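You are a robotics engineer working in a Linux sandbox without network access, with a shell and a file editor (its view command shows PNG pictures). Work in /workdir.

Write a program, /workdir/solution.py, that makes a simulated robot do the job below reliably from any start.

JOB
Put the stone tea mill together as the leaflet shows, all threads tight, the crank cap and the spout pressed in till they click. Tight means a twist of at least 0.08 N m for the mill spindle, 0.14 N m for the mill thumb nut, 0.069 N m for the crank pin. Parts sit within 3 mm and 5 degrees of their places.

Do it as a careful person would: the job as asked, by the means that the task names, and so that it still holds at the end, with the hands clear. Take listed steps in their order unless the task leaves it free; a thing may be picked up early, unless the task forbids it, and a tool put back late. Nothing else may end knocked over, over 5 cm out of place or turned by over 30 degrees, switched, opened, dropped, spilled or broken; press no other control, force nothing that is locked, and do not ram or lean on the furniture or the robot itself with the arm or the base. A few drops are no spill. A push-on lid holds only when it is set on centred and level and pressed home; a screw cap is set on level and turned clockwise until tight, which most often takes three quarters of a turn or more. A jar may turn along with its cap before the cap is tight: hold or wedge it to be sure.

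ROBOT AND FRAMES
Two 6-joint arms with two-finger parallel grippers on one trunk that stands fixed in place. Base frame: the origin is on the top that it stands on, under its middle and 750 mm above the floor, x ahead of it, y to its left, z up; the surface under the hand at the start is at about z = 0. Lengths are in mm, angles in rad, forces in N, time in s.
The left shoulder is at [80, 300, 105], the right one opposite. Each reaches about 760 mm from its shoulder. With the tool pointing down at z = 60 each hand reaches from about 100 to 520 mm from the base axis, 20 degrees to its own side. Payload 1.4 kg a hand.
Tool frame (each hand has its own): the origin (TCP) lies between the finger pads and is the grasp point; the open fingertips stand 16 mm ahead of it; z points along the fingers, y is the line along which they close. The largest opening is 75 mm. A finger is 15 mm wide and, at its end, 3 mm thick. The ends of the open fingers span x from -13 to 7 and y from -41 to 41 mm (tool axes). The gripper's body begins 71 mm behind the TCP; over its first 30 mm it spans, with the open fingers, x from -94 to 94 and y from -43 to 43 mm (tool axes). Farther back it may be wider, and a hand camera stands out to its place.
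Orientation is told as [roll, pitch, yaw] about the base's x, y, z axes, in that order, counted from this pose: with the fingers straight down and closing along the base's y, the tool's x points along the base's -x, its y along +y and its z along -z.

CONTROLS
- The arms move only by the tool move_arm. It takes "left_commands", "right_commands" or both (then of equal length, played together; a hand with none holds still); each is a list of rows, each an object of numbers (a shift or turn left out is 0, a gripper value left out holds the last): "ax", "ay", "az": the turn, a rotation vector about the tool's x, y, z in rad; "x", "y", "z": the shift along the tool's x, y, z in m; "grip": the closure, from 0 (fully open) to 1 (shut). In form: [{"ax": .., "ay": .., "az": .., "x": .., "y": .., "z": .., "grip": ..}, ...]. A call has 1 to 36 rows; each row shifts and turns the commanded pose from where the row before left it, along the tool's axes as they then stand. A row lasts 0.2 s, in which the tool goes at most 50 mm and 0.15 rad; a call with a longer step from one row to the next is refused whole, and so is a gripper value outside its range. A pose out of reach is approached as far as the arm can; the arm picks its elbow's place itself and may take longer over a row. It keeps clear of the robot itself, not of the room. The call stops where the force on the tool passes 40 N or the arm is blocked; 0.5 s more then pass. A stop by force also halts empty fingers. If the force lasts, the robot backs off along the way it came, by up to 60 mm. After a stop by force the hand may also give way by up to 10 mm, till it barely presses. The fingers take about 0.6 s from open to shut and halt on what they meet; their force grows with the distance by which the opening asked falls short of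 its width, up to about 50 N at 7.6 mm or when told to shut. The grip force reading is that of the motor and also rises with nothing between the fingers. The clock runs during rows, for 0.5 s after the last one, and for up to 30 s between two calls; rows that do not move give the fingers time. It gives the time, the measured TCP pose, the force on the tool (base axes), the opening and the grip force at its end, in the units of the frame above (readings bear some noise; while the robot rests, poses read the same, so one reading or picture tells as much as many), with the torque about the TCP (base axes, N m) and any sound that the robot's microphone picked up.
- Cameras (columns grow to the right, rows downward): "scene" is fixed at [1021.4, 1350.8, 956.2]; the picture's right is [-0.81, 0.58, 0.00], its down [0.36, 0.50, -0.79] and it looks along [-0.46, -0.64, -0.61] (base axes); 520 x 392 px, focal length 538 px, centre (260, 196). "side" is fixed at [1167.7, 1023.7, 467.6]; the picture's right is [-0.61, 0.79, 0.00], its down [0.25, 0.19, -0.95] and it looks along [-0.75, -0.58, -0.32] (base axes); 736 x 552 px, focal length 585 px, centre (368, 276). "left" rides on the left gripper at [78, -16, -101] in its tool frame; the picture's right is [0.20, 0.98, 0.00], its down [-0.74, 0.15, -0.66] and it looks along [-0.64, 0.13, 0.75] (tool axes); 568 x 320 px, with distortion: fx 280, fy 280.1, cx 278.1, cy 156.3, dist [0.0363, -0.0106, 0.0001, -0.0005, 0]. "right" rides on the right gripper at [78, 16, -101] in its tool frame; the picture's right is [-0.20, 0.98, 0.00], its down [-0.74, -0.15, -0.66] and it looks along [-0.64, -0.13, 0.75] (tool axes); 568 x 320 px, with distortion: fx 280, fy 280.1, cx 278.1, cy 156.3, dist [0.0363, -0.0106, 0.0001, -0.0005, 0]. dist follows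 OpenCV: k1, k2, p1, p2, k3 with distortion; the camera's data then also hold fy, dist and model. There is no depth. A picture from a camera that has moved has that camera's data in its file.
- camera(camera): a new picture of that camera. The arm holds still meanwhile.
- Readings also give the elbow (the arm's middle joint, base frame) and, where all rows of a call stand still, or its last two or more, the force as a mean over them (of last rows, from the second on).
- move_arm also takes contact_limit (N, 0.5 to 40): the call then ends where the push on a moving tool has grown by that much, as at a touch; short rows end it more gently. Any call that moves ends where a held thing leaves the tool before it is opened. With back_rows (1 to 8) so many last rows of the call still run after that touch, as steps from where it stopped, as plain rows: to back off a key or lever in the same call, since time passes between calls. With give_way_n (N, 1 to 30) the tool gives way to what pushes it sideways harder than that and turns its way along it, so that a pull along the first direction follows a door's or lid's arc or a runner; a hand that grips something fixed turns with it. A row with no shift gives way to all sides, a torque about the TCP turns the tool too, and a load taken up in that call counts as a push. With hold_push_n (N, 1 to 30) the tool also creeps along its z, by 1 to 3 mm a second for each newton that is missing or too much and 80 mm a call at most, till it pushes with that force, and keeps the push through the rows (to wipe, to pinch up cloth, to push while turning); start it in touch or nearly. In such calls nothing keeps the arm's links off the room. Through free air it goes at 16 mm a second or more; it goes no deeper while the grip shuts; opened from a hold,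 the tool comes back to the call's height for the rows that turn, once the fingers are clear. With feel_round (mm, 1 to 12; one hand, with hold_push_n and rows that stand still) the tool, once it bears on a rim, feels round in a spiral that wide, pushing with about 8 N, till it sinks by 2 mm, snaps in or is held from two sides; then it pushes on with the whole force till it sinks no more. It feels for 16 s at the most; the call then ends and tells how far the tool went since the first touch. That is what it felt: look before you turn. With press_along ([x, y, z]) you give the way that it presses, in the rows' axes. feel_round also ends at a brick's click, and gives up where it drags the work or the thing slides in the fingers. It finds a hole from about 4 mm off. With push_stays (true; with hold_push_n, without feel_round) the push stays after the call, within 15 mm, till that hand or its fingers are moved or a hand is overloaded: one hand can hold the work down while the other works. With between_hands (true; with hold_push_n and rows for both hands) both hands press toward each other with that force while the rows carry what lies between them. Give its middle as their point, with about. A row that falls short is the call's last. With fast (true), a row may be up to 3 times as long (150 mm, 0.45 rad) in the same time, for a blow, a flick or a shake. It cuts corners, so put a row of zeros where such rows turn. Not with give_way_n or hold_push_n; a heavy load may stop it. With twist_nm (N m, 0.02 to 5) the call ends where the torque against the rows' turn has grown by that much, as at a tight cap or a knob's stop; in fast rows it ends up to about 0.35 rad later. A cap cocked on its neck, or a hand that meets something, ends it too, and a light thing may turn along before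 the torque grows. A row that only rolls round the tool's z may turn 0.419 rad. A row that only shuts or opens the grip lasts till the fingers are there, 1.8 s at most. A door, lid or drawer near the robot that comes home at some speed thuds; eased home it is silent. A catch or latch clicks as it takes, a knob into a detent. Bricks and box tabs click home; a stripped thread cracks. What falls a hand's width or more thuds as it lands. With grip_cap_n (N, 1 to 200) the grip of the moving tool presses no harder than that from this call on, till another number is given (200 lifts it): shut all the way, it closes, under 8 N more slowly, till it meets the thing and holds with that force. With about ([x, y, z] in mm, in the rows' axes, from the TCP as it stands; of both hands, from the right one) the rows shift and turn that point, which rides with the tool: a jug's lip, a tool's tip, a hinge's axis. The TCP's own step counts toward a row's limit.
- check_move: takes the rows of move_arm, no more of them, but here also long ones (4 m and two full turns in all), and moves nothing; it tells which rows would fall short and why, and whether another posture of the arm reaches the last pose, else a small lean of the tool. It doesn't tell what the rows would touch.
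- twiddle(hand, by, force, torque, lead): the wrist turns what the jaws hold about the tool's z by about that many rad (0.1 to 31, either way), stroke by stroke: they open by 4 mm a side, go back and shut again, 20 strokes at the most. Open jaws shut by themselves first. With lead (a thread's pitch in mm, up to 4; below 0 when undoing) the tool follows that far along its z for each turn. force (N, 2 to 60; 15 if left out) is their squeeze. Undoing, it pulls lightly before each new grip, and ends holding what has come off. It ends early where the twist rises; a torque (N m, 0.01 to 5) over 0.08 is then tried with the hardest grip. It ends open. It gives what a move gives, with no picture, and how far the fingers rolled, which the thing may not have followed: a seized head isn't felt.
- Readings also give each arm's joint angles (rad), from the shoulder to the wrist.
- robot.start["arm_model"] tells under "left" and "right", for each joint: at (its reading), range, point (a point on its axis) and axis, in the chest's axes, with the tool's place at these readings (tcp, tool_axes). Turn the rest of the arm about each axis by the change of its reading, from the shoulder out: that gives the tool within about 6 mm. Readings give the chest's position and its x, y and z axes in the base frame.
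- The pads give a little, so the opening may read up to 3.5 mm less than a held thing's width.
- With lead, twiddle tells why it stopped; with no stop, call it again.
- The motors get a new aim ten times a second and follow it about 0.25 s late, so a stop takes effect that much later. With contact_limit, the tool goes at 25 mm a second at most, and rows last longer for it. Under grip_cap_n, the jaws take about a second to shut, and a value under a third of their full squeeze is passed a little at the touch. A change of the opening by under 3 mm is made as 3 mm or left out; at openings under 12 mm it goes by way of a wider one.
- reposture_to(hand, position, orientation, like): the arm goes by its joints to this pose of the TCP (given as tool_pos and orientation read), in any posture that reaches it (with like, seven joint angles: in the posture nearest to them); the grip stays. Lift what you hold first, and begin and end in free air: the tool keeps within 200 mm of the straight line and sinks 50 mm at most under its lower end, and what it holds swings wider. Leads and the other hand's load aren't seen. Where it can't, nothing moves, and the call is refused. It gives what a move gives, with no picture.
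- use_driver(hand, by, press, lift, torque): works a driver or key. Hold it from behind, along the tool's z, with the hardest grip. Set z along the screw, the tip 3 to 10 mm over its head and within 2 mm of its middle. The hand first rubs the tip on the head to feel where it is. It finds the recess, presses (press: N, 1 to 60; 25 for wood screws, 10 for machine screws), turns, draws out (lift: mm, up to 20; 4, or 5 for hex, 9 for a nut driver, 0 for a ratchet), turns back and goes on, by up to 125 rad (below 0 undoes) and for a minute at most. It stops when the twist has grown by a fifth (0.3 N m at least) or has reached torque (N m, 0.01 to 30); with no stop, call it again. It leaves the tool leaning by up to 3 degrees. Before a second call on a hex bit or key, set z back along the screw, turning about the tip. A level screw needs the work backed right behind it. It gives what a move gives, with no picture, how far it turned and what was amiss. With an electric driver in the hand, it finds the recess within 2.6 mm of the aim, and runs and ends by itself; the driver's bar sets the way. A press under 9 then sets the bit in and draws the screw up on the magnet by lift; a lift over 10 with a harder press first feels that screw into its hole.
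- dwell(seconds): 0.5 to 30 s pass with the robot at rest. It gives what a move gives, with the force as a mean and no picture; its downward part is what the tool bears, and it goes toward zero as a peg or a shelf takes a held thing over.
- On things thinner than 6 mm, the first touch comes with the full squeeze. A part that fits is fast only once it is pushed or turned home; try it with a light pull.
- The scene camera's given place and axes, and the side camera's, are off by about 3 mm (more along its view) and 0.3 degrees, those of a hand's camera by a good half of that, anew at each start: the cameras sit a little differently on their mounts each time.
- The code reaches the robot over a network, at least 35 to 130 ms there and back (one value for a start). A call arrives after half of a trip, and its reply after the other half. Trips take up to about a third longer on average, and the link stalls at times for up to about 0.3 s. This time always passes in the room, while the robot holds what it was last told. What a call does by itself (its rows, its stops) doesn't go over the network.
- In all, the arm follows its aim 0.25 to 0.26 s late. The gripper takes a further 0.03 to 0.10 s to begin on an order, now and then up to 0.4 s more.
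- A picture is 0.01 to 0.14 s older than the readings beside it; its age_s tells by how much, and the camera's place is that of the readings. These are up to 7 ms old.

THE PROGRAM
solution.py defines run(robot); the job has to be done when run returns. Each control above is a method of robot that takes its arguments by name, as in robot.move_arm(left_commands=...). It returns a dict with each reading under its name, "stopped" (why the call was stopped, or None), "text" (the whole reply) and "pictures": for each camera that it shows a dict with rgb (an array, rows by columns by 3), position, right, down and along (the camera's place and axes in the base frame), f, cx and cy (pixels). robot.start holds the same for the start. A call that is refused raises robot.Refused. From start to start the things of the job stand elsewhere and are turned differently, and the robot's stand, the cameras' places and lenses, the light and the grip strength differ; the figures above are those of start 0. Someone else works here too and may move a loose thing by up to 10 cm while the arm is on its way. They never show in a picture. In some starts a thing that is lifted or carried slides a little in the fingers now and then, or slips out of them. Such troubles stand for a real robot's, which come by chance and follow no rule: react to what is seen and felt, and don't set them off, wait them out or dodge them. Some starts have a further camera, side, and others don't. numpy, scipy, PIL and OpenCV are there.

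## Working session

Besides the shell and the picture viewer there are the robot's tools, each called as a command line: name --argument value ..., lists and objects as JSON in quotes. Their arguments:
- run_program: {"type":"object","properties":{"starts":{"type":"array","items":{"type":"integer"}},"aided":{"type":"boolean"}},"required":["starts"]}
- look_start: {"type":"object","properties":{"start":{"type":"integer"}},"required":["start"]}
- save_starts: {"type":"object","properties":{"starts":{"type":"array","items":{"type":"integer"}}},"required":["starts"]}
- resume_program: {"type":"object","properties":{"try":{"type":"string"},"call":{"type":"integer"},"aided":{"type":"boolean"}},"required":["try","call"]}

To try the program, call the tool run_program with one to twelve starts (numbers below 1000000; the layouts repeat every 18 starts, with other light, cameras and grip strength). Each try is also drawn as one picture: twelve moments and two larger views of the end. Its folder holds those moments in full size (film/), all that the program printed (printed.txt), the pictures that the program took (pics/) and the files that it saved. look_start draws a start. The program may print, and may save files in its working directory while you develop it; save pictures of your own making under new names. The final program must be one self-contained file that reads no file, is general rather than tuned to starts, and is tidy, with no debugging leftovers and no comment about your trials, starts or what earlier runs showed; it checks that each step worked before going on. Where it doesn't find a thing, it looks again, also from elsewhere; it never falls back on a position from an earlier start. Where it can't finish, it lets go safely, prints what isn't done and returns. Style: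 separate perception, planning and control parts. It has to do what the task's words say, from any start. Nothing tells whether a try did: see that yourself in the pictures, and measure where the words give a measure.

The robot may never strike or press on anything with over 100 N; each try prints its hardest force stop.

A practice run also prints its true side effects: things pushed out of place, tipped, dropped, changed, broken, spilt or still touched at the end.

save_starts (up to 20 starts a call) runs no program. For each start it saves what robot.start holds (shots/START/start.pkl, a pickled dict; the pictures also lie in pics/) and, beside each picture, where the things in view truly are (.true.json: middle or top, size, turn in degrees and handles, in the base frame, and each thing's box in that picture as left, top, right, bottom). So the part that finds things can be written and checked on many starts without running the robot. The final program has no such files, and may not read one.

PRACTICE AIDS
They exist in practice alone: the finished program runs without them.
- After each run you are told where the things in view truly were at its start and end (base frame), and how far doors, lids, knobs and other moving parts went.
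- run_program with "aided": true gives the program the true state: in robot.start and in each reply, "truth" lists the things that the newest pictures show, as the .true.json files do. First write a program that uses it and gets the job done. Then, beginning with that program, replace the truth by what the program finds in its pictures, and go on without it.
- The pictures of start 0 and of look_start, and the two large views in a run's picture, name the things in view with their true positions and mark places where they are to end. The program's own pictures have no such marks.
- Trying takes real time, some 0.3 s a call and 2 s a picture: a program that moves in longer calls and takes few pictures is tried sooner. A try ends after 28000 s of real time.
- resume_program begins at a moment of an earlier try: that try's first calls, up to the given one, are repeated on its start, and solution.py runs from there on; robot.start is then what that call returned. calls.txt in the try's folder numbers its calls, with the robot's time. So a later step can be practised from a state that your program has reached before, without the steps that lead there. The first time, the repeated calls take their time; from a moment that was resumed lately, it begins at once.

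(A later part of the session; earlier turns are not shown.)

```bash
cd /workdir && cat src/30_perception.py
```

```text
# ======================================================================================================
# Perception
# ======================================================================================================

class Filter:
    """One Gaussian over all that is uncertain: the arms' errors, the cameras' mounts, the things' poses."""

    def __init__(self):
        self.mean, self.cov = np.zeros(0), np.zeros((0, 0))

    def add(self, sigmas):
        block = slice(len(self.mean), len(self.mean) + len(sigmas))
        self.mean, self.cov = np.pad(self.mean, (0, len(sigmas))), np.pad(self.cov, (0, len(sigmas)))
        self.renew(block, sigmas)
        return block

    def renew(self, block, sigmas, rows=None):
        """Start a block anew, as the given combination of the present errors plus noise."""
        rows = np.zeros((len(sigmas), len(self.mean))) if rows is None else rows
        shared = rows @ self.cov
        self.mean[block] = 0
        self.cov[block, :], self.cov[:, block] = shared, shared.T
        self.cov[block, block] = shared @ rows.T + np.diag(np.square(sigmas))

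    def loosen(self, block, sigmas, keep=1.0):
        """Let a block fade by the factor keep and take on noise."""
        keep = np.broadcast_to(keep, len(sigmas))
        self.mean[block] *= keep
        self.cov[block, :] *= keep[:, None]
        self.cov[:, block] *= keep
        self.cov[block, block] += np.diag(np.square(sigmas))


def spread(across, along, tilt, yaw):
    """The sigmas of a pose's six errors."""
    return np.array([across, across, along, tilt, tilt, yaw], float)


class Frame:
    """Something with an uncertain pose, which rides on its parent (None: the table)."""

    def __init__(self, estimate):
        self.estimate, self.block = estimate, estimate.add(np.zeros(6))
        self.parent, self.nominal = None, None

    @property
    def local(self):
        return self.nominal @ nudge(self.estimate.mean[self.block])

    @property
    def pose(self):
        return self.local if self.parent is None else self.parent.pose @ self.local

    def slopes(self):
        """How the pose moves with each entry of the filter, as twists about the base's origin."""
        rows = np.zeros((6, len(self.estimate.mean))) if self.parent is None else self.parent.slopes()
        rows[:, self.block] += adjoint(self.pose)
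        return rows

    def put(self, parent, local, sigmas):
        self.parent, self.nominal = parent, rigid(local)
        self.estimate.renew(self.block, sigmas)

    def hand_to(self, parent, sigmas):
        """Ride on another parent from now on, keeping what is known."""
        here, rows = self.pose, self.slopes() - (0 if parent is None else parent.slopes())
        self.parent, self.nominal = parent, rigid(here if parent is None else inverse(parent.pose) @ here)
        self.estimate.renew(self.block, sigmas, adjoint(inverse(here)) @ rows)

    def loosen(self, sigmas, about=None, twist=None):
        """Allow for a chance move, and make a guessed one, along the own axes or those of a frame given in
        the parent's."""
        about = np.eye(4) if about is None else inverse(self.local) @ about
        root = adjoint(about) * sigmas
        self.estimate.cov[self.block, self.block] += root @ root.T
        if twist is not None:
            self.nominal = rigid(self.local @ about @ nudge(twist) @ inverse(about))
            self.estimate.mean[self.block] = 0

    def rides_on(self, other):
        """Whether it rides on another frame, or on any of a class of them."""
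        return (other in (self.parent, type(self.parent))
                or isinstance(self.parent, Frame) and self.parent.rides_on(other))


class Thing(Frame):
    """A rigid thing. One that is lost keeps its last pose, as an obstacle, until it is found again. Its haunts
    are the places on other things that are made for it, as pairs of a thing and a pose on it. Its rests are the
    ways in which it can lie on the origin, the upright one first."""

    LOST, SIGHTED, SURE = range(3)

    def __init__(self, estimate, name, shape):
        super().__init__(estimate)
        self.name, self.shape, self.trust = name, shape, Thing.LOST
        self.handled, self.haunts = False, []
        self.corners = np.vstack([solid.corners for solid in shape])
        self.middle, self.size = ball_round(self.corners)
        self.outline = self.corners[ConvexHull(self.corners).vertices]
        self.rests = [np.eye(4)] + [laid(self.corners, np.array(fall) * DEG) for fall in FALLS.get(name, ())]

    @property
    def known(self):
        return self.nominal is not None and (not isinstance(self.parent, Thing) or self.parent.known)

    @property
    def lost(self):
        return self.trust == Thing.LOST or isinstance(self.parent, Thing) and self.parent.lost

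    @property
    def rest(self):
        return max(self.rests, key=lambda rest: rest[2, :3] @ self.pose[2, :3])

    @property
    def fallen(self):
        return self.rest is not self.rests[0]

    def stir(self, across, along=0.0, yaw=0.0, swing=0.0):
        """Allow for a chance move on what it lies on, after a guessed swing about the vertical."""
        level = shift(*carry(self.local @ inverse(self.rest), (0, 0, 0)))
        self.loosen(spread(across, along, 0, yaw * (self.name in TURNED or self.fallen)), level, np.r_[[0] * 5, swing])

    def lay(self, frame, across, yaw):
        """Take it to lie at about this pose, by itself."""
        self.put(None, frame, spread(0.3, 0.3, 0.002, 0))
        self.stir(across, 0, yaw)

    def distance(self, points):
        """How far each point lies outside the thing."""
        local = carry(inverse(self.pose), points)
        return np.min([solid.distance(local) for solid in self.shape], 0)


class Tool:
    """Where a hand truly is: its reading, put right by the joints' offsets, sag and play, and the stand."""

    PLAY = np.array([0.002, 0.0015, 0.0015, 0.0015, 0.002, 0.003])
    parent = None

    def __init__(self, estimate, kinematics, reading):
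        self.estimate, self.kinematics = estimate, kinematics
        self.stand = estimate.add(spread(5, 5, 0.008, 0.008))
        self.joints = estimate.add([0.03] * 6 + [0.02] * 3 + [0.006] * 3)
        self.play = estimate.add(self.PLAY)
        self.reading, self.angles = reading, kinematics.solve(reading)[0]
        self.load = 0.0

    def read(self, reading):
        angles = self.kinematics.solve(reading)[0]
        keep = 0.95 * np.exp(-np.abs(angles - self.angles) / 0.04)
        self.estimate.loosen(self.play, self.PLAY * np.sqrt(1 - keep ** 2), keep)
        self.reading, self.angles = reading, angles

    def _layout(self, angles):
        """The joints' twists, and how each joint's error follows from the filter's entries."""
        tool, points, axes = self.kinematics.forward(angles)
        levers = np.cross(tool[:3, 3] - points, -UP)
        sag = np.diag((levers * axes).sum(1) / 400)[:, 1:4]
        return tool, np.c_[np.cross(points, axes), axes].T, np.c_[np.eye(6), sag, sag * self.load]

    def _error(self, angles):
        tool, _, mix = self._layout(angles)
        mean = self.estimate.mean
        bent = self.kinematics.forward(angles + mix @ mean[self.joints] + mean[self.play])[0]
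        base = shift(*self.kinematics.base)
        return base @ nudge(mean[self.stand]) @ inverse(base) @ bent @ inverse(tool)

    @property
    def pose(self):
        return self._error(self.angles) @ self.reading

    def slopes(self):
        _, twists, mix = self._layout(self.angles)
        rows = np.zeros((6, len(self.estimate.mean)))
        rows[:, self.stand] = adjoint(shift(*self.kinematics.base))
        rows[:, self.joints], rows[:, self.play] = twists @ mix, twists
        return rows

    def angles_for(self, true_poses):
        """The true joint angles for many poses, and by how much their readings stay within the ranges."""
        mean, base = self.estimate.mean, shift(*self.kinematics.base)
        angles, stretch = self.kinematics.solve(base @ nudge(-mean[self.stand]) @ inverse(base) @ true_poses)
        readings = angles - mean[self.joints][:6] - np.r_[0, 0.7 * mean[self.joints][6:9], 0, 0]
        return angles, np.minimum(stretch, self.kinematics.margin(readings))

    def reading_for(self, true_pose, rounds=3):
        """What the readings will be when the hand is truly at this pose."""
        reading = true_pose
        for _ in range(rounds):
            reading = inverse(self._error(self.kinematics.solve(reading)[0])) @ true_pose
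        return reading


def picture_pose(picture):
    axes = np.array([picture["right"], picture["down"], picture["along"]], float).T
    return pose(Rotation.from_matrix(axes).as_matrix(), picture["position"])


class View:
    """A picture with its lens, the camera's frame and the hand in front of it, if any."""

    def __init__(self, picture, camera, hand=None):
        self.rgb = picture["rgb"]
        self.image = cv2.GaussianBlur(self.rgb.astype(np.float32), (0, 0), 0.7)
        self.size = np.array(self.rgb.shape[1::-1])
        self.focal = np.array([picture["f"], picture.get("fy", picture["f"])], float)
        self.centre = np.array([picture["cx"], picture["cy"]]) - 0.5
        self.lens = np.array(picture.get("dist", np.zeros(5)), float)
        self.camera, self.hand = camera, hand
        self._gradients = {}

    @cached_property
    def clear(self):
        """Which pixels the hand leaves free."""
        pixels = np.mgrid[2:self.size[1]:4, 2:self.size[0]:4][::-1]
        hidden = np.zeros(pixels.shape[1:], np.uint8)
        if self.hand:
            mount = self.camera.local
            rays = self.rays(pixels.reshape(2, -1).T) @ mount[:3, :3].T
            hidden[:] = np.isfinite(cast([(self.hand, np.eye(4))], mount[:3, 3], rays)[0]).reshape(hidden.shape)
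        return cv2.resize(cv2.dilate(hidden, np.ones((3, 3))), tuple(self.size), interpolation=cv2.INTER_NEAREST) == 0

    def pixels(self, camera, points):
        """Where points of the room show, with the camera at this pose."""
        return self.project((points - camera[:3, 3]) @ camera[:3, :3])

    def covers(self, camera, points, margin=3):
        """Which points of the room lie in the picture and not behind the hand."""
        pixels = self.pixels(camera, points)
        x, y = np.moveaxis(pixels.clip(0, self.size - 1).astype(int), -1, 0)
        return ((points - camera[:3, 3]) @ camera[:3, 2] > 50) & self.inside(pixels, margin) & self.clear[y, x]

    def sharpness(self, camera, points):
        """How many pixels a level millimetre spans at each point, with the camera at this pose; 0 where unseen."""
        rays = points - camera[:3, 3]
        length = np.linalg.norm(rays, axis=1)
        steepness = np.maximum(-rays[:, 2] / length - 0.3, 0) / 0.7
        return self.focal[0] / length * np.sqrt(steepness) * self.covers(camera, points, 22)

    def gradients(self, level):
        """The colour gradients along x and y of the picture halved so many times."""
        if level not in self._gradients:
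            image = self.image
            for _ in range(level):
                image = cv2.pyrDown(image)
            self._gradients[level] = [cv2.Sobel(image, cv2.CV_32F, *order, scale=1 / 8) for order in ((1, 0), (0, 1))]
        return self._gradients[level]

    def project(self, points):
        """The pixels of points given in the camera's frame."""
        x, y = np.moveaxis(points[..., :2] / np.maximum(points[..., 2:], 1.0), -1, 0)
        k1, k2, p1, p2, k3 = self.lens
        r2 = np.minimum(x * x + y * y, 2.5)
        gain = 1 + r2 * (k1 + r2 * (k2 + r2 * k3))
        bent = x * gain + 2 * p1 * x * y + p2 * (r2 + 2 * x * x), y * gain + p1 * (r2 + 2 * y * y) + 2 * p2 * x * y
        return np.stack(bent, -1) * self.focal + self.centre

    def rays(self, pixels):
        """The directions of pixels in the camera's frame."""
        matrix = np.array([[self.focal[0], 0, self.centre[0]], [0, self.focal[1], self.centre[1]], [0, 0, 1]])
        flat = cv2.undistortPoints(np.array(pixels, float).reshape(-1, 1, 2), matrix, self.lens)[:, 0]
        return np.c_[flat, np.ones(len(flat))]

    def inside(self, pixels, margin=3):
        return ((pixels > margin) & (pixels < self.size - 1 - margin)).all(-1)

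    def read(self, pixels):
        """The colours at a 2-D array of pixels."""
        pixels = pixels.astype(np.float32)
        return cv2.remap(self.image, pixels[..., 0], pixels[..., 1], cv2.INTER_LINEAR,
                         borderMode=cv2.BORDER_REPLICATE)


def cast(bodies, eye, rays):
    """For each ray: how far it gets among the (shape, pose) bodies, the colour it meets and the body's number."""
    reach, owner = np.full(len(rays), np.inf), np.full(len(rays), -1)
    colour, squares = np.tile(np.array(TABLE, float), (len(rays), 1)), (rays ** 2).sum(1)
    for number, (shape, frame) in enumerate(bodies):
        local_eye, local_rays = carry(inverse(frame), eye), rays @ frame[:3, :3]
        for solid in shape:
            apart = solid.middle - local_eye
            near = np.flatnonzero(apart @ apart - (local_rays @ apart) ** 2 / squares < solid.size ** 2)
            if len(near):
                t, met = solid.hit(local_eye, local_rays[near])
                nearer = t < reach[near]
                near = near[nearer]
                reach[near], colour[near], owner[near] = t[nearer], met[nearer], number
    return reach, colour, owner


class Edges:
    """The points at which a shape should show edges in a view, and the step in colour expected at each."""

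    def __init__(self, view, camera, shape, frame, bodies, mask=None, spacing=5.0):
        """bodies holds all that stands in the view, the shape too; mask is a body that only hides."""
        eye, to_camera = camera[:3, 3], inverse(camera)
        step = spacing * max(np.linalg.norm(frame[:3, 3] - eye), 100) / view.focal[0]
        step = min(step, max(step / 2, max(solid.size for solid in shape) / 10))
        local_eye = carry(inverse(frame), eye)
        curves = [(*curve, solid.shiny) for solid in shape for curve in solid.curves(local_eye, step)]
        counts = [len(curve[0]) for curve in curves]
        points = carry(frame, np.vstack([curve[0] for curve in curves]))
        seen = carry(to_camera, points)
        pixels = view.project(seen)
        index = np.flatnonzero((seen[:, 2] > 20) & view.inside(pixels))
        points, pixels = points[index], pixels[index]
        tangents = np.vstack([curve[1] for curve in curves])[index] @ frame[:3, :3].T

        rays = points - eye
        length = np.linalg.norm(rays, axis=1, keepdims=True)
        across = unit(np.cross(rays, tangents))
        aside = across * 1.2 * length / view.focal[0]
        bodies = bodies + ([mask] if mask else [])
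        reach, colour, owner = cast(bodies, eye, np.vstack([rays, rays + aside, rays - aside]))
        reach, colour, owner = reach.reshape(3, -1), np.sqrt(colour).reshape(3, -1, 3), owner.reshape(3, -1)
        change = colour[1] - colour[2]
        good = (reach[0] > 1 - 2 / length[:, 0]) & (np.linalg.norm(change, axis=1) > 1)
        if mask:
            good &= (owner != len(bodies) - 1).all(0)

        normals = unit(view.project(carry(to_camera, points + 0.5 * tangents)) - pixels) @ [[0, 1], [-1, 0]]
        scale = ((view.project(carry(to_camera, points + 0.1 * across)) - pixels) * normals).sum(1)[:, None] / 0.1
        pull = across * np.abs(scale)
        self.points, self.pixels, self.normals = points[good], pixels[good], (normals * np.sign(scale))[good]
        self.slopes = np.c_[pull, np.cross(points, pull)][good]
        self.change = unit(change)[good]
        self.curve = np.repeat(np.arange(len(curves)), counts)[index][good]
        shiny = np.repeat([curve[2] for curve in curves], counts)[index]
        self.doubt = np.maximum(0.5 * shiny, 0.25 * (owner[1] != owner[2]))[good]

    def __len__(self):
        return len(self.pixels)

    def measure(self, view, sigma, offset=(0, 0)):
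        """How far along its normal each edge truly lies, and how clearly it shows (0 to 1)."""
        half = np.ceil(min(2.5 * sigma + 1, 10))
        steps = np.arange(-half - 1, half + 1.01, 0.5)
        line = (self.pixels + offset)[:, None] + steps[:, None] * self.normals[:, None]
        along = (self.normals @ [[0, 1], [-1, 0]])[:, None]
        colours = sum(view.read(line + a * along) for a in (-1.2, 0, 1.2)) / 3
        change = colours[:, 2:] - colours[:, :-2]
        agreed, size = np.einsum("nmc,nc->nm", change, self.change), np.linalg.norm(change, axis=2)
        strength = np.maximum(np.where(agreed > 0, (agreed + size) / 2, 0), size * self.doubt[:, None])
        before, middle, after = strength[:, :-2], strength[:, 1:-1], strength[:, 2:]
        peaks = np.where((middle > before) & (middle >= after) & (middle > 3), middle, 0)
        places = steps[2:-2] + 0.25 * (before - after) / np.minimum(before - 2 * middle + after, -1e-6) * (peaks > 0)
        best = np.arange(len(self)), (np.tanh(peaks / 25) / (1 + (places / (2 * sigma)) ** 2)).argmax(1)
        return places[best], np.tanh(peaks[best] / 15)

    def information(self, misses, weights):
        """The normal equations for the shape's twist; each curve may lie a little off as a whole."""
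        weighted = self.slopes * weights[:, None]
        matrix, vector = weighted.T @ self.slopes, weighted.T @ misses
        for curve in np.unique(self.curve):
            own = self.curve == curve
            total, slope = weights[own].sum() + 1 / 0.25 ** 2, weighted[own].sum(0)
            matrix -= np.outer(slope, slope) / total
            vector -= slope * (weights[own] @ misses[own]) / total
        return matrix, vector

    def scores(self, view, radius, most=120, level=0):
        """How well the edges match the (halved) picture at each shift of up to radius of its pixels."""
        gradients = view.gradients(level)
        total = np.zeros((2 * radius + 1, 2 * radius + 1), np.float32)
        chosen = np.linspace(0, len(self) - 1, min(most, len(self))).astype(int)
        for i in chosen:
            low = np.round(self.pixels[i] / 2 ** level).astype(int) - radius
            (x0, y0), (x1, y1) = np.maximum(low, 0), np.minimum(low + 2 * radius + 1, gradients[0].shape[1::-1])
            gx, gy = (g[y0:y1, x0:x1] @ self.change[i].astype(np.float32) for g in gradients)
            nx, ny = self.normals[i].tolist()
            across = nx * gx + ny * gy
            strength = np.maximum(across, -self.doubt[i] * across) - np.abs(ny * gx - nx * gy)
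            total[y0 - low[1]:y1 - low[1], x0 - low[0]:x1 - low[0]] += np.tanh(np.maximum(strength, 0) / 8)
        return total / len(chosen)


class Scene:
    """The things on the table, and their fitting to pictures."""

    FLOOR = spread(0.1, 0.1, 0.002, 0.002)

    def __init__(self):
        self.estimate = Filter()
        self.things = {name: Thing(self.estimate, name, shape) for name, shape in SHAPES.items()}
        self["crank"].put(self["runner stone"], np.eye(4), np.zeros(6))
        for name, place in PEGS.items():
            self[name].haunts.append((self["peg board"], shift(*place)))
            self[name].put(*self[name].haunts[0], spread(0.4, 0.1, 0.005, 0))
        for name in ("crank", *PEGS):
            self[name].trust = Thing.SURE

    def __getitem__(self, name):
        return self.things[name]

    @property
    def known(self):
        return [thing for thing in self.things.values() if thing.known]

    @property
    def found(self):
        return [thing for thing in self.things.values() if not thing.lost]

    def family(self, thing):
        """A thing and all that rides on it."""
        return [thing] + [other for other in self.things.values() if other.rides_on(thing) and other.trust]

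    @property
    def state(self):
        frames = [(thing, thing.parent, thing.nominal, thing.trust) for thing in self.things.values()]
        return self.estimate.mean.copy(), self.estimate.cov.copy(), frames

    @state.setter
    def state(self, state):
        self.estimate.mean, self.estimate.cov = state[0].copy(), state[1].copy()
        for thing, *values in state[2]:
            thing.parent, thing.nominal, thing.trust = values

    def in_view(self, view):
        to_camera, things = inverse(view.camera.pose), []
        slopes = view.size / 2 / view.focal
        for thing in self.found:
            seen = carry(to_camera @ thing.pose, thing.middle)
            if np.all(np.abs(seen[:2]) - slopes * seen[2] < thing.size * np.hypot(1, slopes)):
                things.append(thing)
        return things

    def open_to(self, eye, points, but=(), tolerance=25):
        """Which points no thing hides from the eye."""
        rays = points - eye
        reach = cast([(thing.shape, thing.pose) for thing in self.found if thing not in but], eye, rays)[0]
        return reach > 1 - tolerance / np.linalg.norm(rays, axis=1)

    def ground(self, places):
        """The height of what lies at each place, and which thing that is (None: the table)."""
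        eye, things = 1e5 * UP, [thing for thing in self.found if not thing.rides_on(Tool)]
        reach, _, owner = cast([(thing.shape, thing.pose) for thing in things], eye, places * (1, 1, 0) - eye)
        return eye[2] * (1 - np.minimum(reach, 1)), [(things + [None])[number] for number in owner]

    def edges(self, view, things, spacing=5.0):
        camera = view.camera.pose
        bodies = {thing: (thing.shape, thing.pose) for thing in self.in_view(view) + things}
        mask = view.hand and (view.hand, view.camera.parent.pose)
        return {thing: Edges(view, camera, *bodies[thing], list(bodies.values()), mask, spacing) for thing in things}

    def observe(self, view, things, least=0.4, near=False):
        """Fit things to a picture. Return the share of matched edges of those that showed enough of them;
        the estimate takes in only the things whose share is at least as asked. near: they lie within a few
        pixels of where they are drawn."""
        estimate, shares = self.estimate, {}
        prior = estimate.mean.copy()
        edges = {thing: e for thing, e in self.edges(view, things).items() if len(e) >= 12}
        starts = {thing: (np.zeros(2), 2.5) if near else self._first_guess(view, thing, e)
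                  for thing, e in edges.items()}
        while edges:
            cov, found = self._fit(view, edges, starts, prior)
            shares.update(found)
            worst = min(found, key=found.get)
            if found[worst] >= least:
                estimate.cov = cov
                break
            estimate.mean = prior.copy()
            del edges[worst]
        return shares

    def choose(self, view, things, guesses, least):
        """Fit things as they are, and unless that fits well also after each guess at how they moved. A fit's
        share is lessened by its guess's handicap and by how unlikely a shift it took. Keep the best fit if its
        share is at least as asked, and return that share; 1 if the picture doesn't show them."""
        before = best = self.state
        top, block = 0.0, things[0].block
        for handicap, guess in [(0, None), *guesses]:
            if top + handicap < 0.9:
                if guess:
                    guess()
                mean, cov, _ = self.state
                share = np.mean(list(self.observe(view, things, 0).values()) or [0 if guess else 1])
                moved = (self.estimate.mean - mean)[block]
                share -= handicap + 0.02 * np.clip(moved @ np.linalg.pinv(cov[block, block], 1e-9) @ moved - 4, 0, 12)
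                if share > top:
                    top, best = share, self.state
                self.state = before
        if top >= least:
            self.state = best
        return top

    def _first_guess(self, view, thing, edges):
        """A thing's likely shift in the picture, and how many pixels its edges may be off from there."""
        slopes = edges.slopes @ (thing.slopes() - view.camera.slopes())
        sigma = np.sqrt(np.percentile(((slopes @ self.estimate.cov) * slopes).sum(1), 85))
        if sigma < 2:
            return np.zeros(2), max(sigma, 0.8)
        radius = int(min(3 * sigma, 70))
        scores = cv2.GaussianBlur(edges.scores(view, radius), (0, 0), 1.0 if sigma < 8 else 1.5)
        grid = np.mgrid[-radius:radius + 1, -radius:radius + 1]
        scores *= 1 - 0.02 * (grid ** 2).sum(0) / sigma ** 2
        best = np.unravel_index(scores.argmax(), scores.shape)
        return np.array(best[::-1], float) - radius, min(1 + sigma / 5, 3.0)

    def _fit(self, view, edges, starts, prior):
        """An iterated Kalman update. It moves the mean and returns the new covariance and the shares."""
        estimate, things = self.estimate, list(edges)
        rounds = 6 if max(sigma for _, sigma in starts.values()) > 1.5 else 4
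        for step in range(rounds):
            edges = self.edges(view, things) if step else edges
            size, shares = 6 * len(things), {}
            matrix, floor, vector = np.zeros((size, size)), np.zeros((size, size)), np.zeros(size)
            for number, thing in enumerate(things):
                offset, sigma = starts[thing]
                offset, sigma = offset * (step == 0), sigma * (0.45 / sigma) ** (step / (rounds - 1))
                if len(edges[thing]) < 6:
                    shares[thing] = 0.0
                    continue
                misses, clarity = edges[thing].measure(view, sigma, offset)
                weights = clarity / (sigma ** 2 + misses ** 2)
                own = slice(6 * number, 6 * number + 6)
                matrix[own, own], vector[own] = edges[thing].information(misses + edges[thing].normals @ offset,
                                                                         weights)
                root = adjoint(thing.pose) * self.FLOOR
                floor[own, own] = root @ root.T
                shares[thing] = float(np.mean((clarity > 0) & (np.abs(misses) < 0.9)))
            camera = view.camera.slopes()
            rows = np.vstack([thing.slopes() - camera for thing in things])
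            shared = estimate.cov @ rows.T
            gain = shared @ np.linalg.inv(np.eye(size) + matrix @ (rows @ shared + floor))
            estimate.mean = prior + gain @ (vector + matrix @ rows @ (estimate.mean - prior))
        cov = estimate.cov - gain @ matrix @ shared.T
        return (cov + cov.T) / 2, shares
```

```bash
cd /workdir && cat src/35_finding.py
```

```text
def tint(colours):
    """Redness, greenness and brightness, on a scale on which the exposure is a mere shift."""
    red, green, blue = np.moveaxis(np.log(np.asarray(colours, np.float32) + 10), -1, 0)
    return np.stack([red - blue, green - (red + blue) / 2, (red + green + blue) / 3], -1)


def likeness(colours, wanted):
    wanted = tint(wanted)
    misses = (tint(colours) - wanted) / (0.25 * np.abs(wanted) * (1, 0.6, 0) + (0.1, 0.03, 0.35))
    return 1 / (1 + (misses ** 2).sum(-1) / 6) ** 2


class Finder:
    """Finds things anywhere in a picture: patches of their colour are tried with their edges."""

    LARGE = (("leaflet",), ("mill base",), ("peg board",), ("paper cup", "other paper cup"))
    LEVELS = (0, 10, 17.4, 68.2, 100, 131.1)
    YAWS = np.arange(-180, 180, 15) * DEG
    CELLS = np.moveaxis(np.mgrid[80:500:5.0, -800:800:5.0, :1][..., 0], 0, -1)
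    LIKELY, CERTAIN = 0.5, 0.68

    def __init__(self, scene, fixtures):
        self.scene, self.fixtures, self.scores = scene, np.array(fixtures), {}
        self.stands = list(fixtures)
        self.dark, self.sightings = np.zeros((2, *self.CELLS.shape[:2]), np.float32)

    def scan(self, view):
        """Fit the things that are sure to a picture, and search it for all others, the large ones first."""
        scene = self.scene
        scene.observe(view, [thing for thing in scene.in_view(view)
                             if thing.trust == Thing.SURE and not thing.rides_on(Tool)], 0.5)
        small = [name for name in PATCHES if name not in sum(self.LARGE, ())]
        for names in (*self.LARGE, small):
            things = [scene[name] for name in names]
            for thing in things:
                if thing.trust == Thing.LOST:
                    self._try_haunts(view, thing)
            self._search(view, [thing for thing in things if thing.trust < Thing.SURE])
        if scene["crank"].trust < Thing.SURE and not scene["crank"].lost:
            self._find_crank(view)
        self._note_gaps(view)
        self.stands += [point[:2] for thing in scene.found if thing.trust == Thing.SURE and not thing.parent
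                        for point in carry(thing.pose, thing.outline[thing.outline[:, 2] < 5])]

    def on_table(self, places):
        """Which places lie among those on which something has been seen to stand."""
        return Delaunay(self.stands).find_simplex(places[:, :2]) >= 0

    def flaws(self, places):
        """How likely the table is, round each place, to have a gap that a small part could fall into."""
        flaws = cv2.blur((self.dark + 0.05) / (self.sightings + 0.5), (17, 17))
        rows, columns = np.round((places - self.CELLS[0, 0])[:, :2] / 5).astype(int).T
        return flaws[rows.clip(0, len(flaws) - 1), columns.clip(0, flaws.shape[1] - 1)]

    def _note_gaps(self, view):
        camera = view.camera.pose
        shown = view.covers(camera, self.CELLS)
        shown[shown] = self.scene.open_to(camera[:3, 3], self.CELLS[shown], tolerance=3)
        brightness = (40 * tint(view.read(view.pixels(camera, self.CELLS)))[..., 2]).astype(np.uint8)
        self.dark += shown & (brightness + 16.0 < cv2.medianBlur(brightness, 15))
        self.sightings += shown

    def _try_haunts(self, view, thing):
        before = self.scene.state
        for host, local in thing.haunts:
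            if not host.lost:
                thing.put(host, local, spread(1, 2, 0.02, 0.03 * (thing.name in TURNED)))
                thing.trust = Thing.SURE
                if self.shown(view, thing) > 0.5 and self._sharp(view, thing):
                    share = self.scene.observe(view, [thing], 0).get(thing, 0)
                    if share * self._colour_fit(view, thing) ** 0.2 > self.LIKELY:
                        return
                self.scene.state = before

    def _find_crank(self, view):
        """Try the runner at every turn."""
        scene, runner, crank = self.scene, self.scene["runner stone"], self.scene["crank"]
        before, fits = scene.state, []
        for swing in np.arange(-180, 180, 10) * DEG:
            runner.loosen(spread(0, 0, 0, 0.05), twist=np.r_[0, 0, 0, 0, 0, swing])
            if self.shown(view, crank) > 0.4:
                shares = scene.observe(view, scene.family(crank), 0)
                fits.append((np.mean(list(shares.values()) or [0]), scene.state))
            scene.state = before
        share, state = max(fits, key=lambda fit: fit[0], default=(0, before))
        if share >= self.CERTAIN and self._sharp(view, runner):
            scene.state, crank.trust = state, Thing.SURE

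    def _search(self, view, things):
        """Let the things compete for the places at which the picture shows one of them. A thing that was
        sighted before keeps its pose, unless the picture shows it better or shows that it isn't there."""
        former = {thing: thing.pose for thing in things if thing.trust}
        sharp = [thing for thing in former if self._sharp(view, thing)]
        expected = [thing for thing in sharp if self.shown(view, thing) > 0.9]
        for thing in things:
            thing.trust = Thing.LOST
        claims = [(0, thing, None) for thing in former if thing not in expected]
        for thing in things:
            for score, frame in [match for rest in (thing.rests if thing.handled else thing.rests[:1])
                                 for match in self._matches(view, thing, rest, former.get(thing))]:
                stays = thing in former and separation(former[thing], frame)[0] < 50
                better = (thing not in former or thing in expected or score > self.scores.get(thing, 0)
                          or stays and thing in sharp and score >= self.CERTAIN)
                if better or stays:
                    claims.append((score + 0.01 * (thing in former) * (1 if stays else -1), thing,
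                                   frame if better else None))
        for score, thing, frame in sorted(claims, key=lambda claim: -claim[0]):
            if thing.trust == Thing.LOST and self._vacant(thing, thing.pose if frame is None else frame):
                thing.trust = Thing.SIGHTED
                if frame is not None:
                    self.scores[thing] = score
                    if self._adopt(view, thing, frame) >= self.CERTAIN and self._sharp(view, thing):
                        thing.trust = Thing.SURE

    def _adopt(self, view, thing, frame):
        """Take a thing to be at this pose and fit it there. Return how well the picture bears that out."""
        thing.trust = Thing.LOST
        raised = carry(frame, thing.corners)[:, 2].min() > 2
        support = self.scene.ground(carry(frame, [thing.middle]))[1][0] if raised else None
        thing.lay(frame, 20, 0.1)
        thing.trust, family = Thing.SIGHTED, self.scene.family(thing)
        shares = self.scene.observe(view, [thing], 0, near=True)
        if len(family) > 1:
            shares.update(self.scene.observe(view, family, 0, near=True))
        if support:
            thing.hand_to(support, np.zeros(6))
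        if thing not in shares or self.shown(view, thing) < 0.6:
            return 0.0
        riders = [shares[rider] for rider in family[1:] or family if rider in shares]
        riders = np.mean(riders + [0.3] * (len(shares) < len(family)))
        return (shares[thing] + riders) / 2 * self._colour_fit(view, thing) ** min(0.3, 12 / thing.size)

    def shown(self, view, thing):
        """The share of a thing that lies open in the picture."""
        camera, points = view.camera.pose, carry(thing.pose, (3 * thing.corners + thing.middle) / 4)
        return np.mean(view.covers(camera, points)
                       & self.scene.open_to(camera[:3, 3], points, self.scene.family(thing)))

    @staticmethod
    def _sharp(view, thing):
        scale = view.focal[0] / np.linalg.norm(carry(thing.pose, thing.middle) - view.camera.pose[:3, 3])
        return scale > 0.48 or scale * thing.size > 35

    @staticmethod
    def _colour_fit(view, thing):
        colour, middle, radius = PATCHES[thing.name]
        points = carry(thing.pose, np.mgrid[-3:4, -3:4, -1:2].reshape(3, -1).T * radius / 4 + middle)
        camera = view.camera.pose
        fits = likeness(view.read(view.pixels(camera, points[None]))[0], colour)[view.covers(camera, points)]
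        return np.percentile(fits, 65) if len(fits) else 0.0

    def _vacant(self, thing, frame):
        points = carry(frame, 0.6 * thing.corners + 0.4 * thing.middle)
        return (np.linalg.norm(frame[:2, 3] - self.fixtures, axis=1).min() > 70
                and all(other.distance(points).min() > -3 for other in self.scene.found))

    def _patches(self, view, thing, height):
        """Where the picture shows a patch of a thing's colour, so high over the ground; the clearest first."""
        colour, _, radius = PATCHES[thing.name]
        step, camera = max(radius / (8 if thing.name in CORES else 4), 3), view.camera.pose
        grid = np.mgrid[-60 - radius:700 + radius:step, -1050:1050:step, height:height + 1]
        grid = np.moveaxis(grid[..., 0], 0, -1)
        colours, covered = view.read(view.pixels(camera, grid)), view.covers(camera, grid)
        responses = []
        for wanted, size in [(colour, radius)] + ([CORES[thing.name]] if thing.name in CORES else []):
            like = (likeness(colours, wanted) * covered).astype(np.float32)
            inner, outer = (cv2.GaussianBlur(like, (0, 0), width * size / step) for width in (0.55, 1.4))
            responses.append(np.maximum(inner - 0.8 * outer, 0))
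        response = np.prod(responses, 0) ** (1 / len(responses))
        peaks = (response == cv2.dilate(response, np.ones((5, 5)))) & (response > 0.06)
        eye, levels = camera[:3, 3], np.array(self.LEVELS if thing.handled else [0])
        rays = grid[peaks][np.argsort(-response[peaks])[:40], None] - eye
        places = (eye + rays * (1 - levels / (eye[2] - height))[:, None]).reshape(-1, 3)
        borne = np.abs(self.scene.ground(places)[0] + height - places[:, 2]) < 2
        return places[borne & self.scene.open_to(eye, places, tolerance=radius)]

    def _slide(self, view, thing, frame, size, reach):
        """Slide a thing's edges over the picture, shrunk till the thing's radius is some size pixels, by up to
        reach times that radius. Return the best score and the pose that goes with it."""
        camera, middle = view.camera.pose, carry(frame, thing.middle)
        radius = thing.size * view.focal[0] / np.linalg.norm(middle - camera[:3, 3])
        level = max(0, round(np.log2(radius / size)))
        shape = thing.shape + (SHAPES["crank"] if thing.name == "runner stone" else [])
        edges = Edges(view, camera, shape, frame, [(shape, frame)], spacing=2.5 * 2 ** level)
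        if len(edges) < 12:
            return 0.0, frame
        reach = int(reach * radius / 2 ** level) + 2
        scores = cv2.GaussianBlur(edges.scores(view, reach, 70, level), (0, 0), 0.6)
        offset = (np.array(np.unravel_index(scores.argmax(), scores.shape))[::-1] - reach) * 2 ** level
        ray = camera[:3, :3] @ view.rays(view.pixels(camera, middle) + offset)[0]
        return scores.max(), shift(*camera[:3, 3] + ray * (middle[2] - camera[2, 3]) / ray[2] - middle) @ frame

    def _matches(self, view, thing, rest, former):
        """Poses at which the picture shows the thing, lying in this way, with their scores."""
        fallen, patch = rest is not thing.rests[0], carry(rest, PATCHES[thing.name][1])
        yaws, swings, count = [0], [0], 10
        if fallen or thing.name in TURNED:
            yaws, swings, count = self.YAWS, np.linspace(-7, 7, 5) * DEG, 5
        frames = [upright(*place, yaw) @ shift(*-patch) @ rest for place in self._patches(view, thing, patch[2])[:count]
                  for yaw in yaws]
        if former is not None and former[2, :3] @ rest[2, :3] > 0.8:
            frames.append(former)
        rough = sorted((self._slide(view, thing, frame, 16, 0.6) for frame in frames), key=lambda match: -match[0])
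        before, matches = self.scene.state, []
        for frame in itertools.islice((frame for score, frame in rough if score and self._vacant(thing, frame)), 4):
            outline, frame = max((self._slide(view, thing, frame @ inverse(rest) @ upright(yaw=swing) @ rest, 40, 0.1)
                                  for swing in swings), key=lambda match: match[0])
            fit = self._adopt(view, thing, frame)
            if fit >= self.LIKELY:
                matches.append((fit + 0.4 * (outline - 0.7) - 0.05 * fallen, frame))
            self.scene.state = before
        return matches
```

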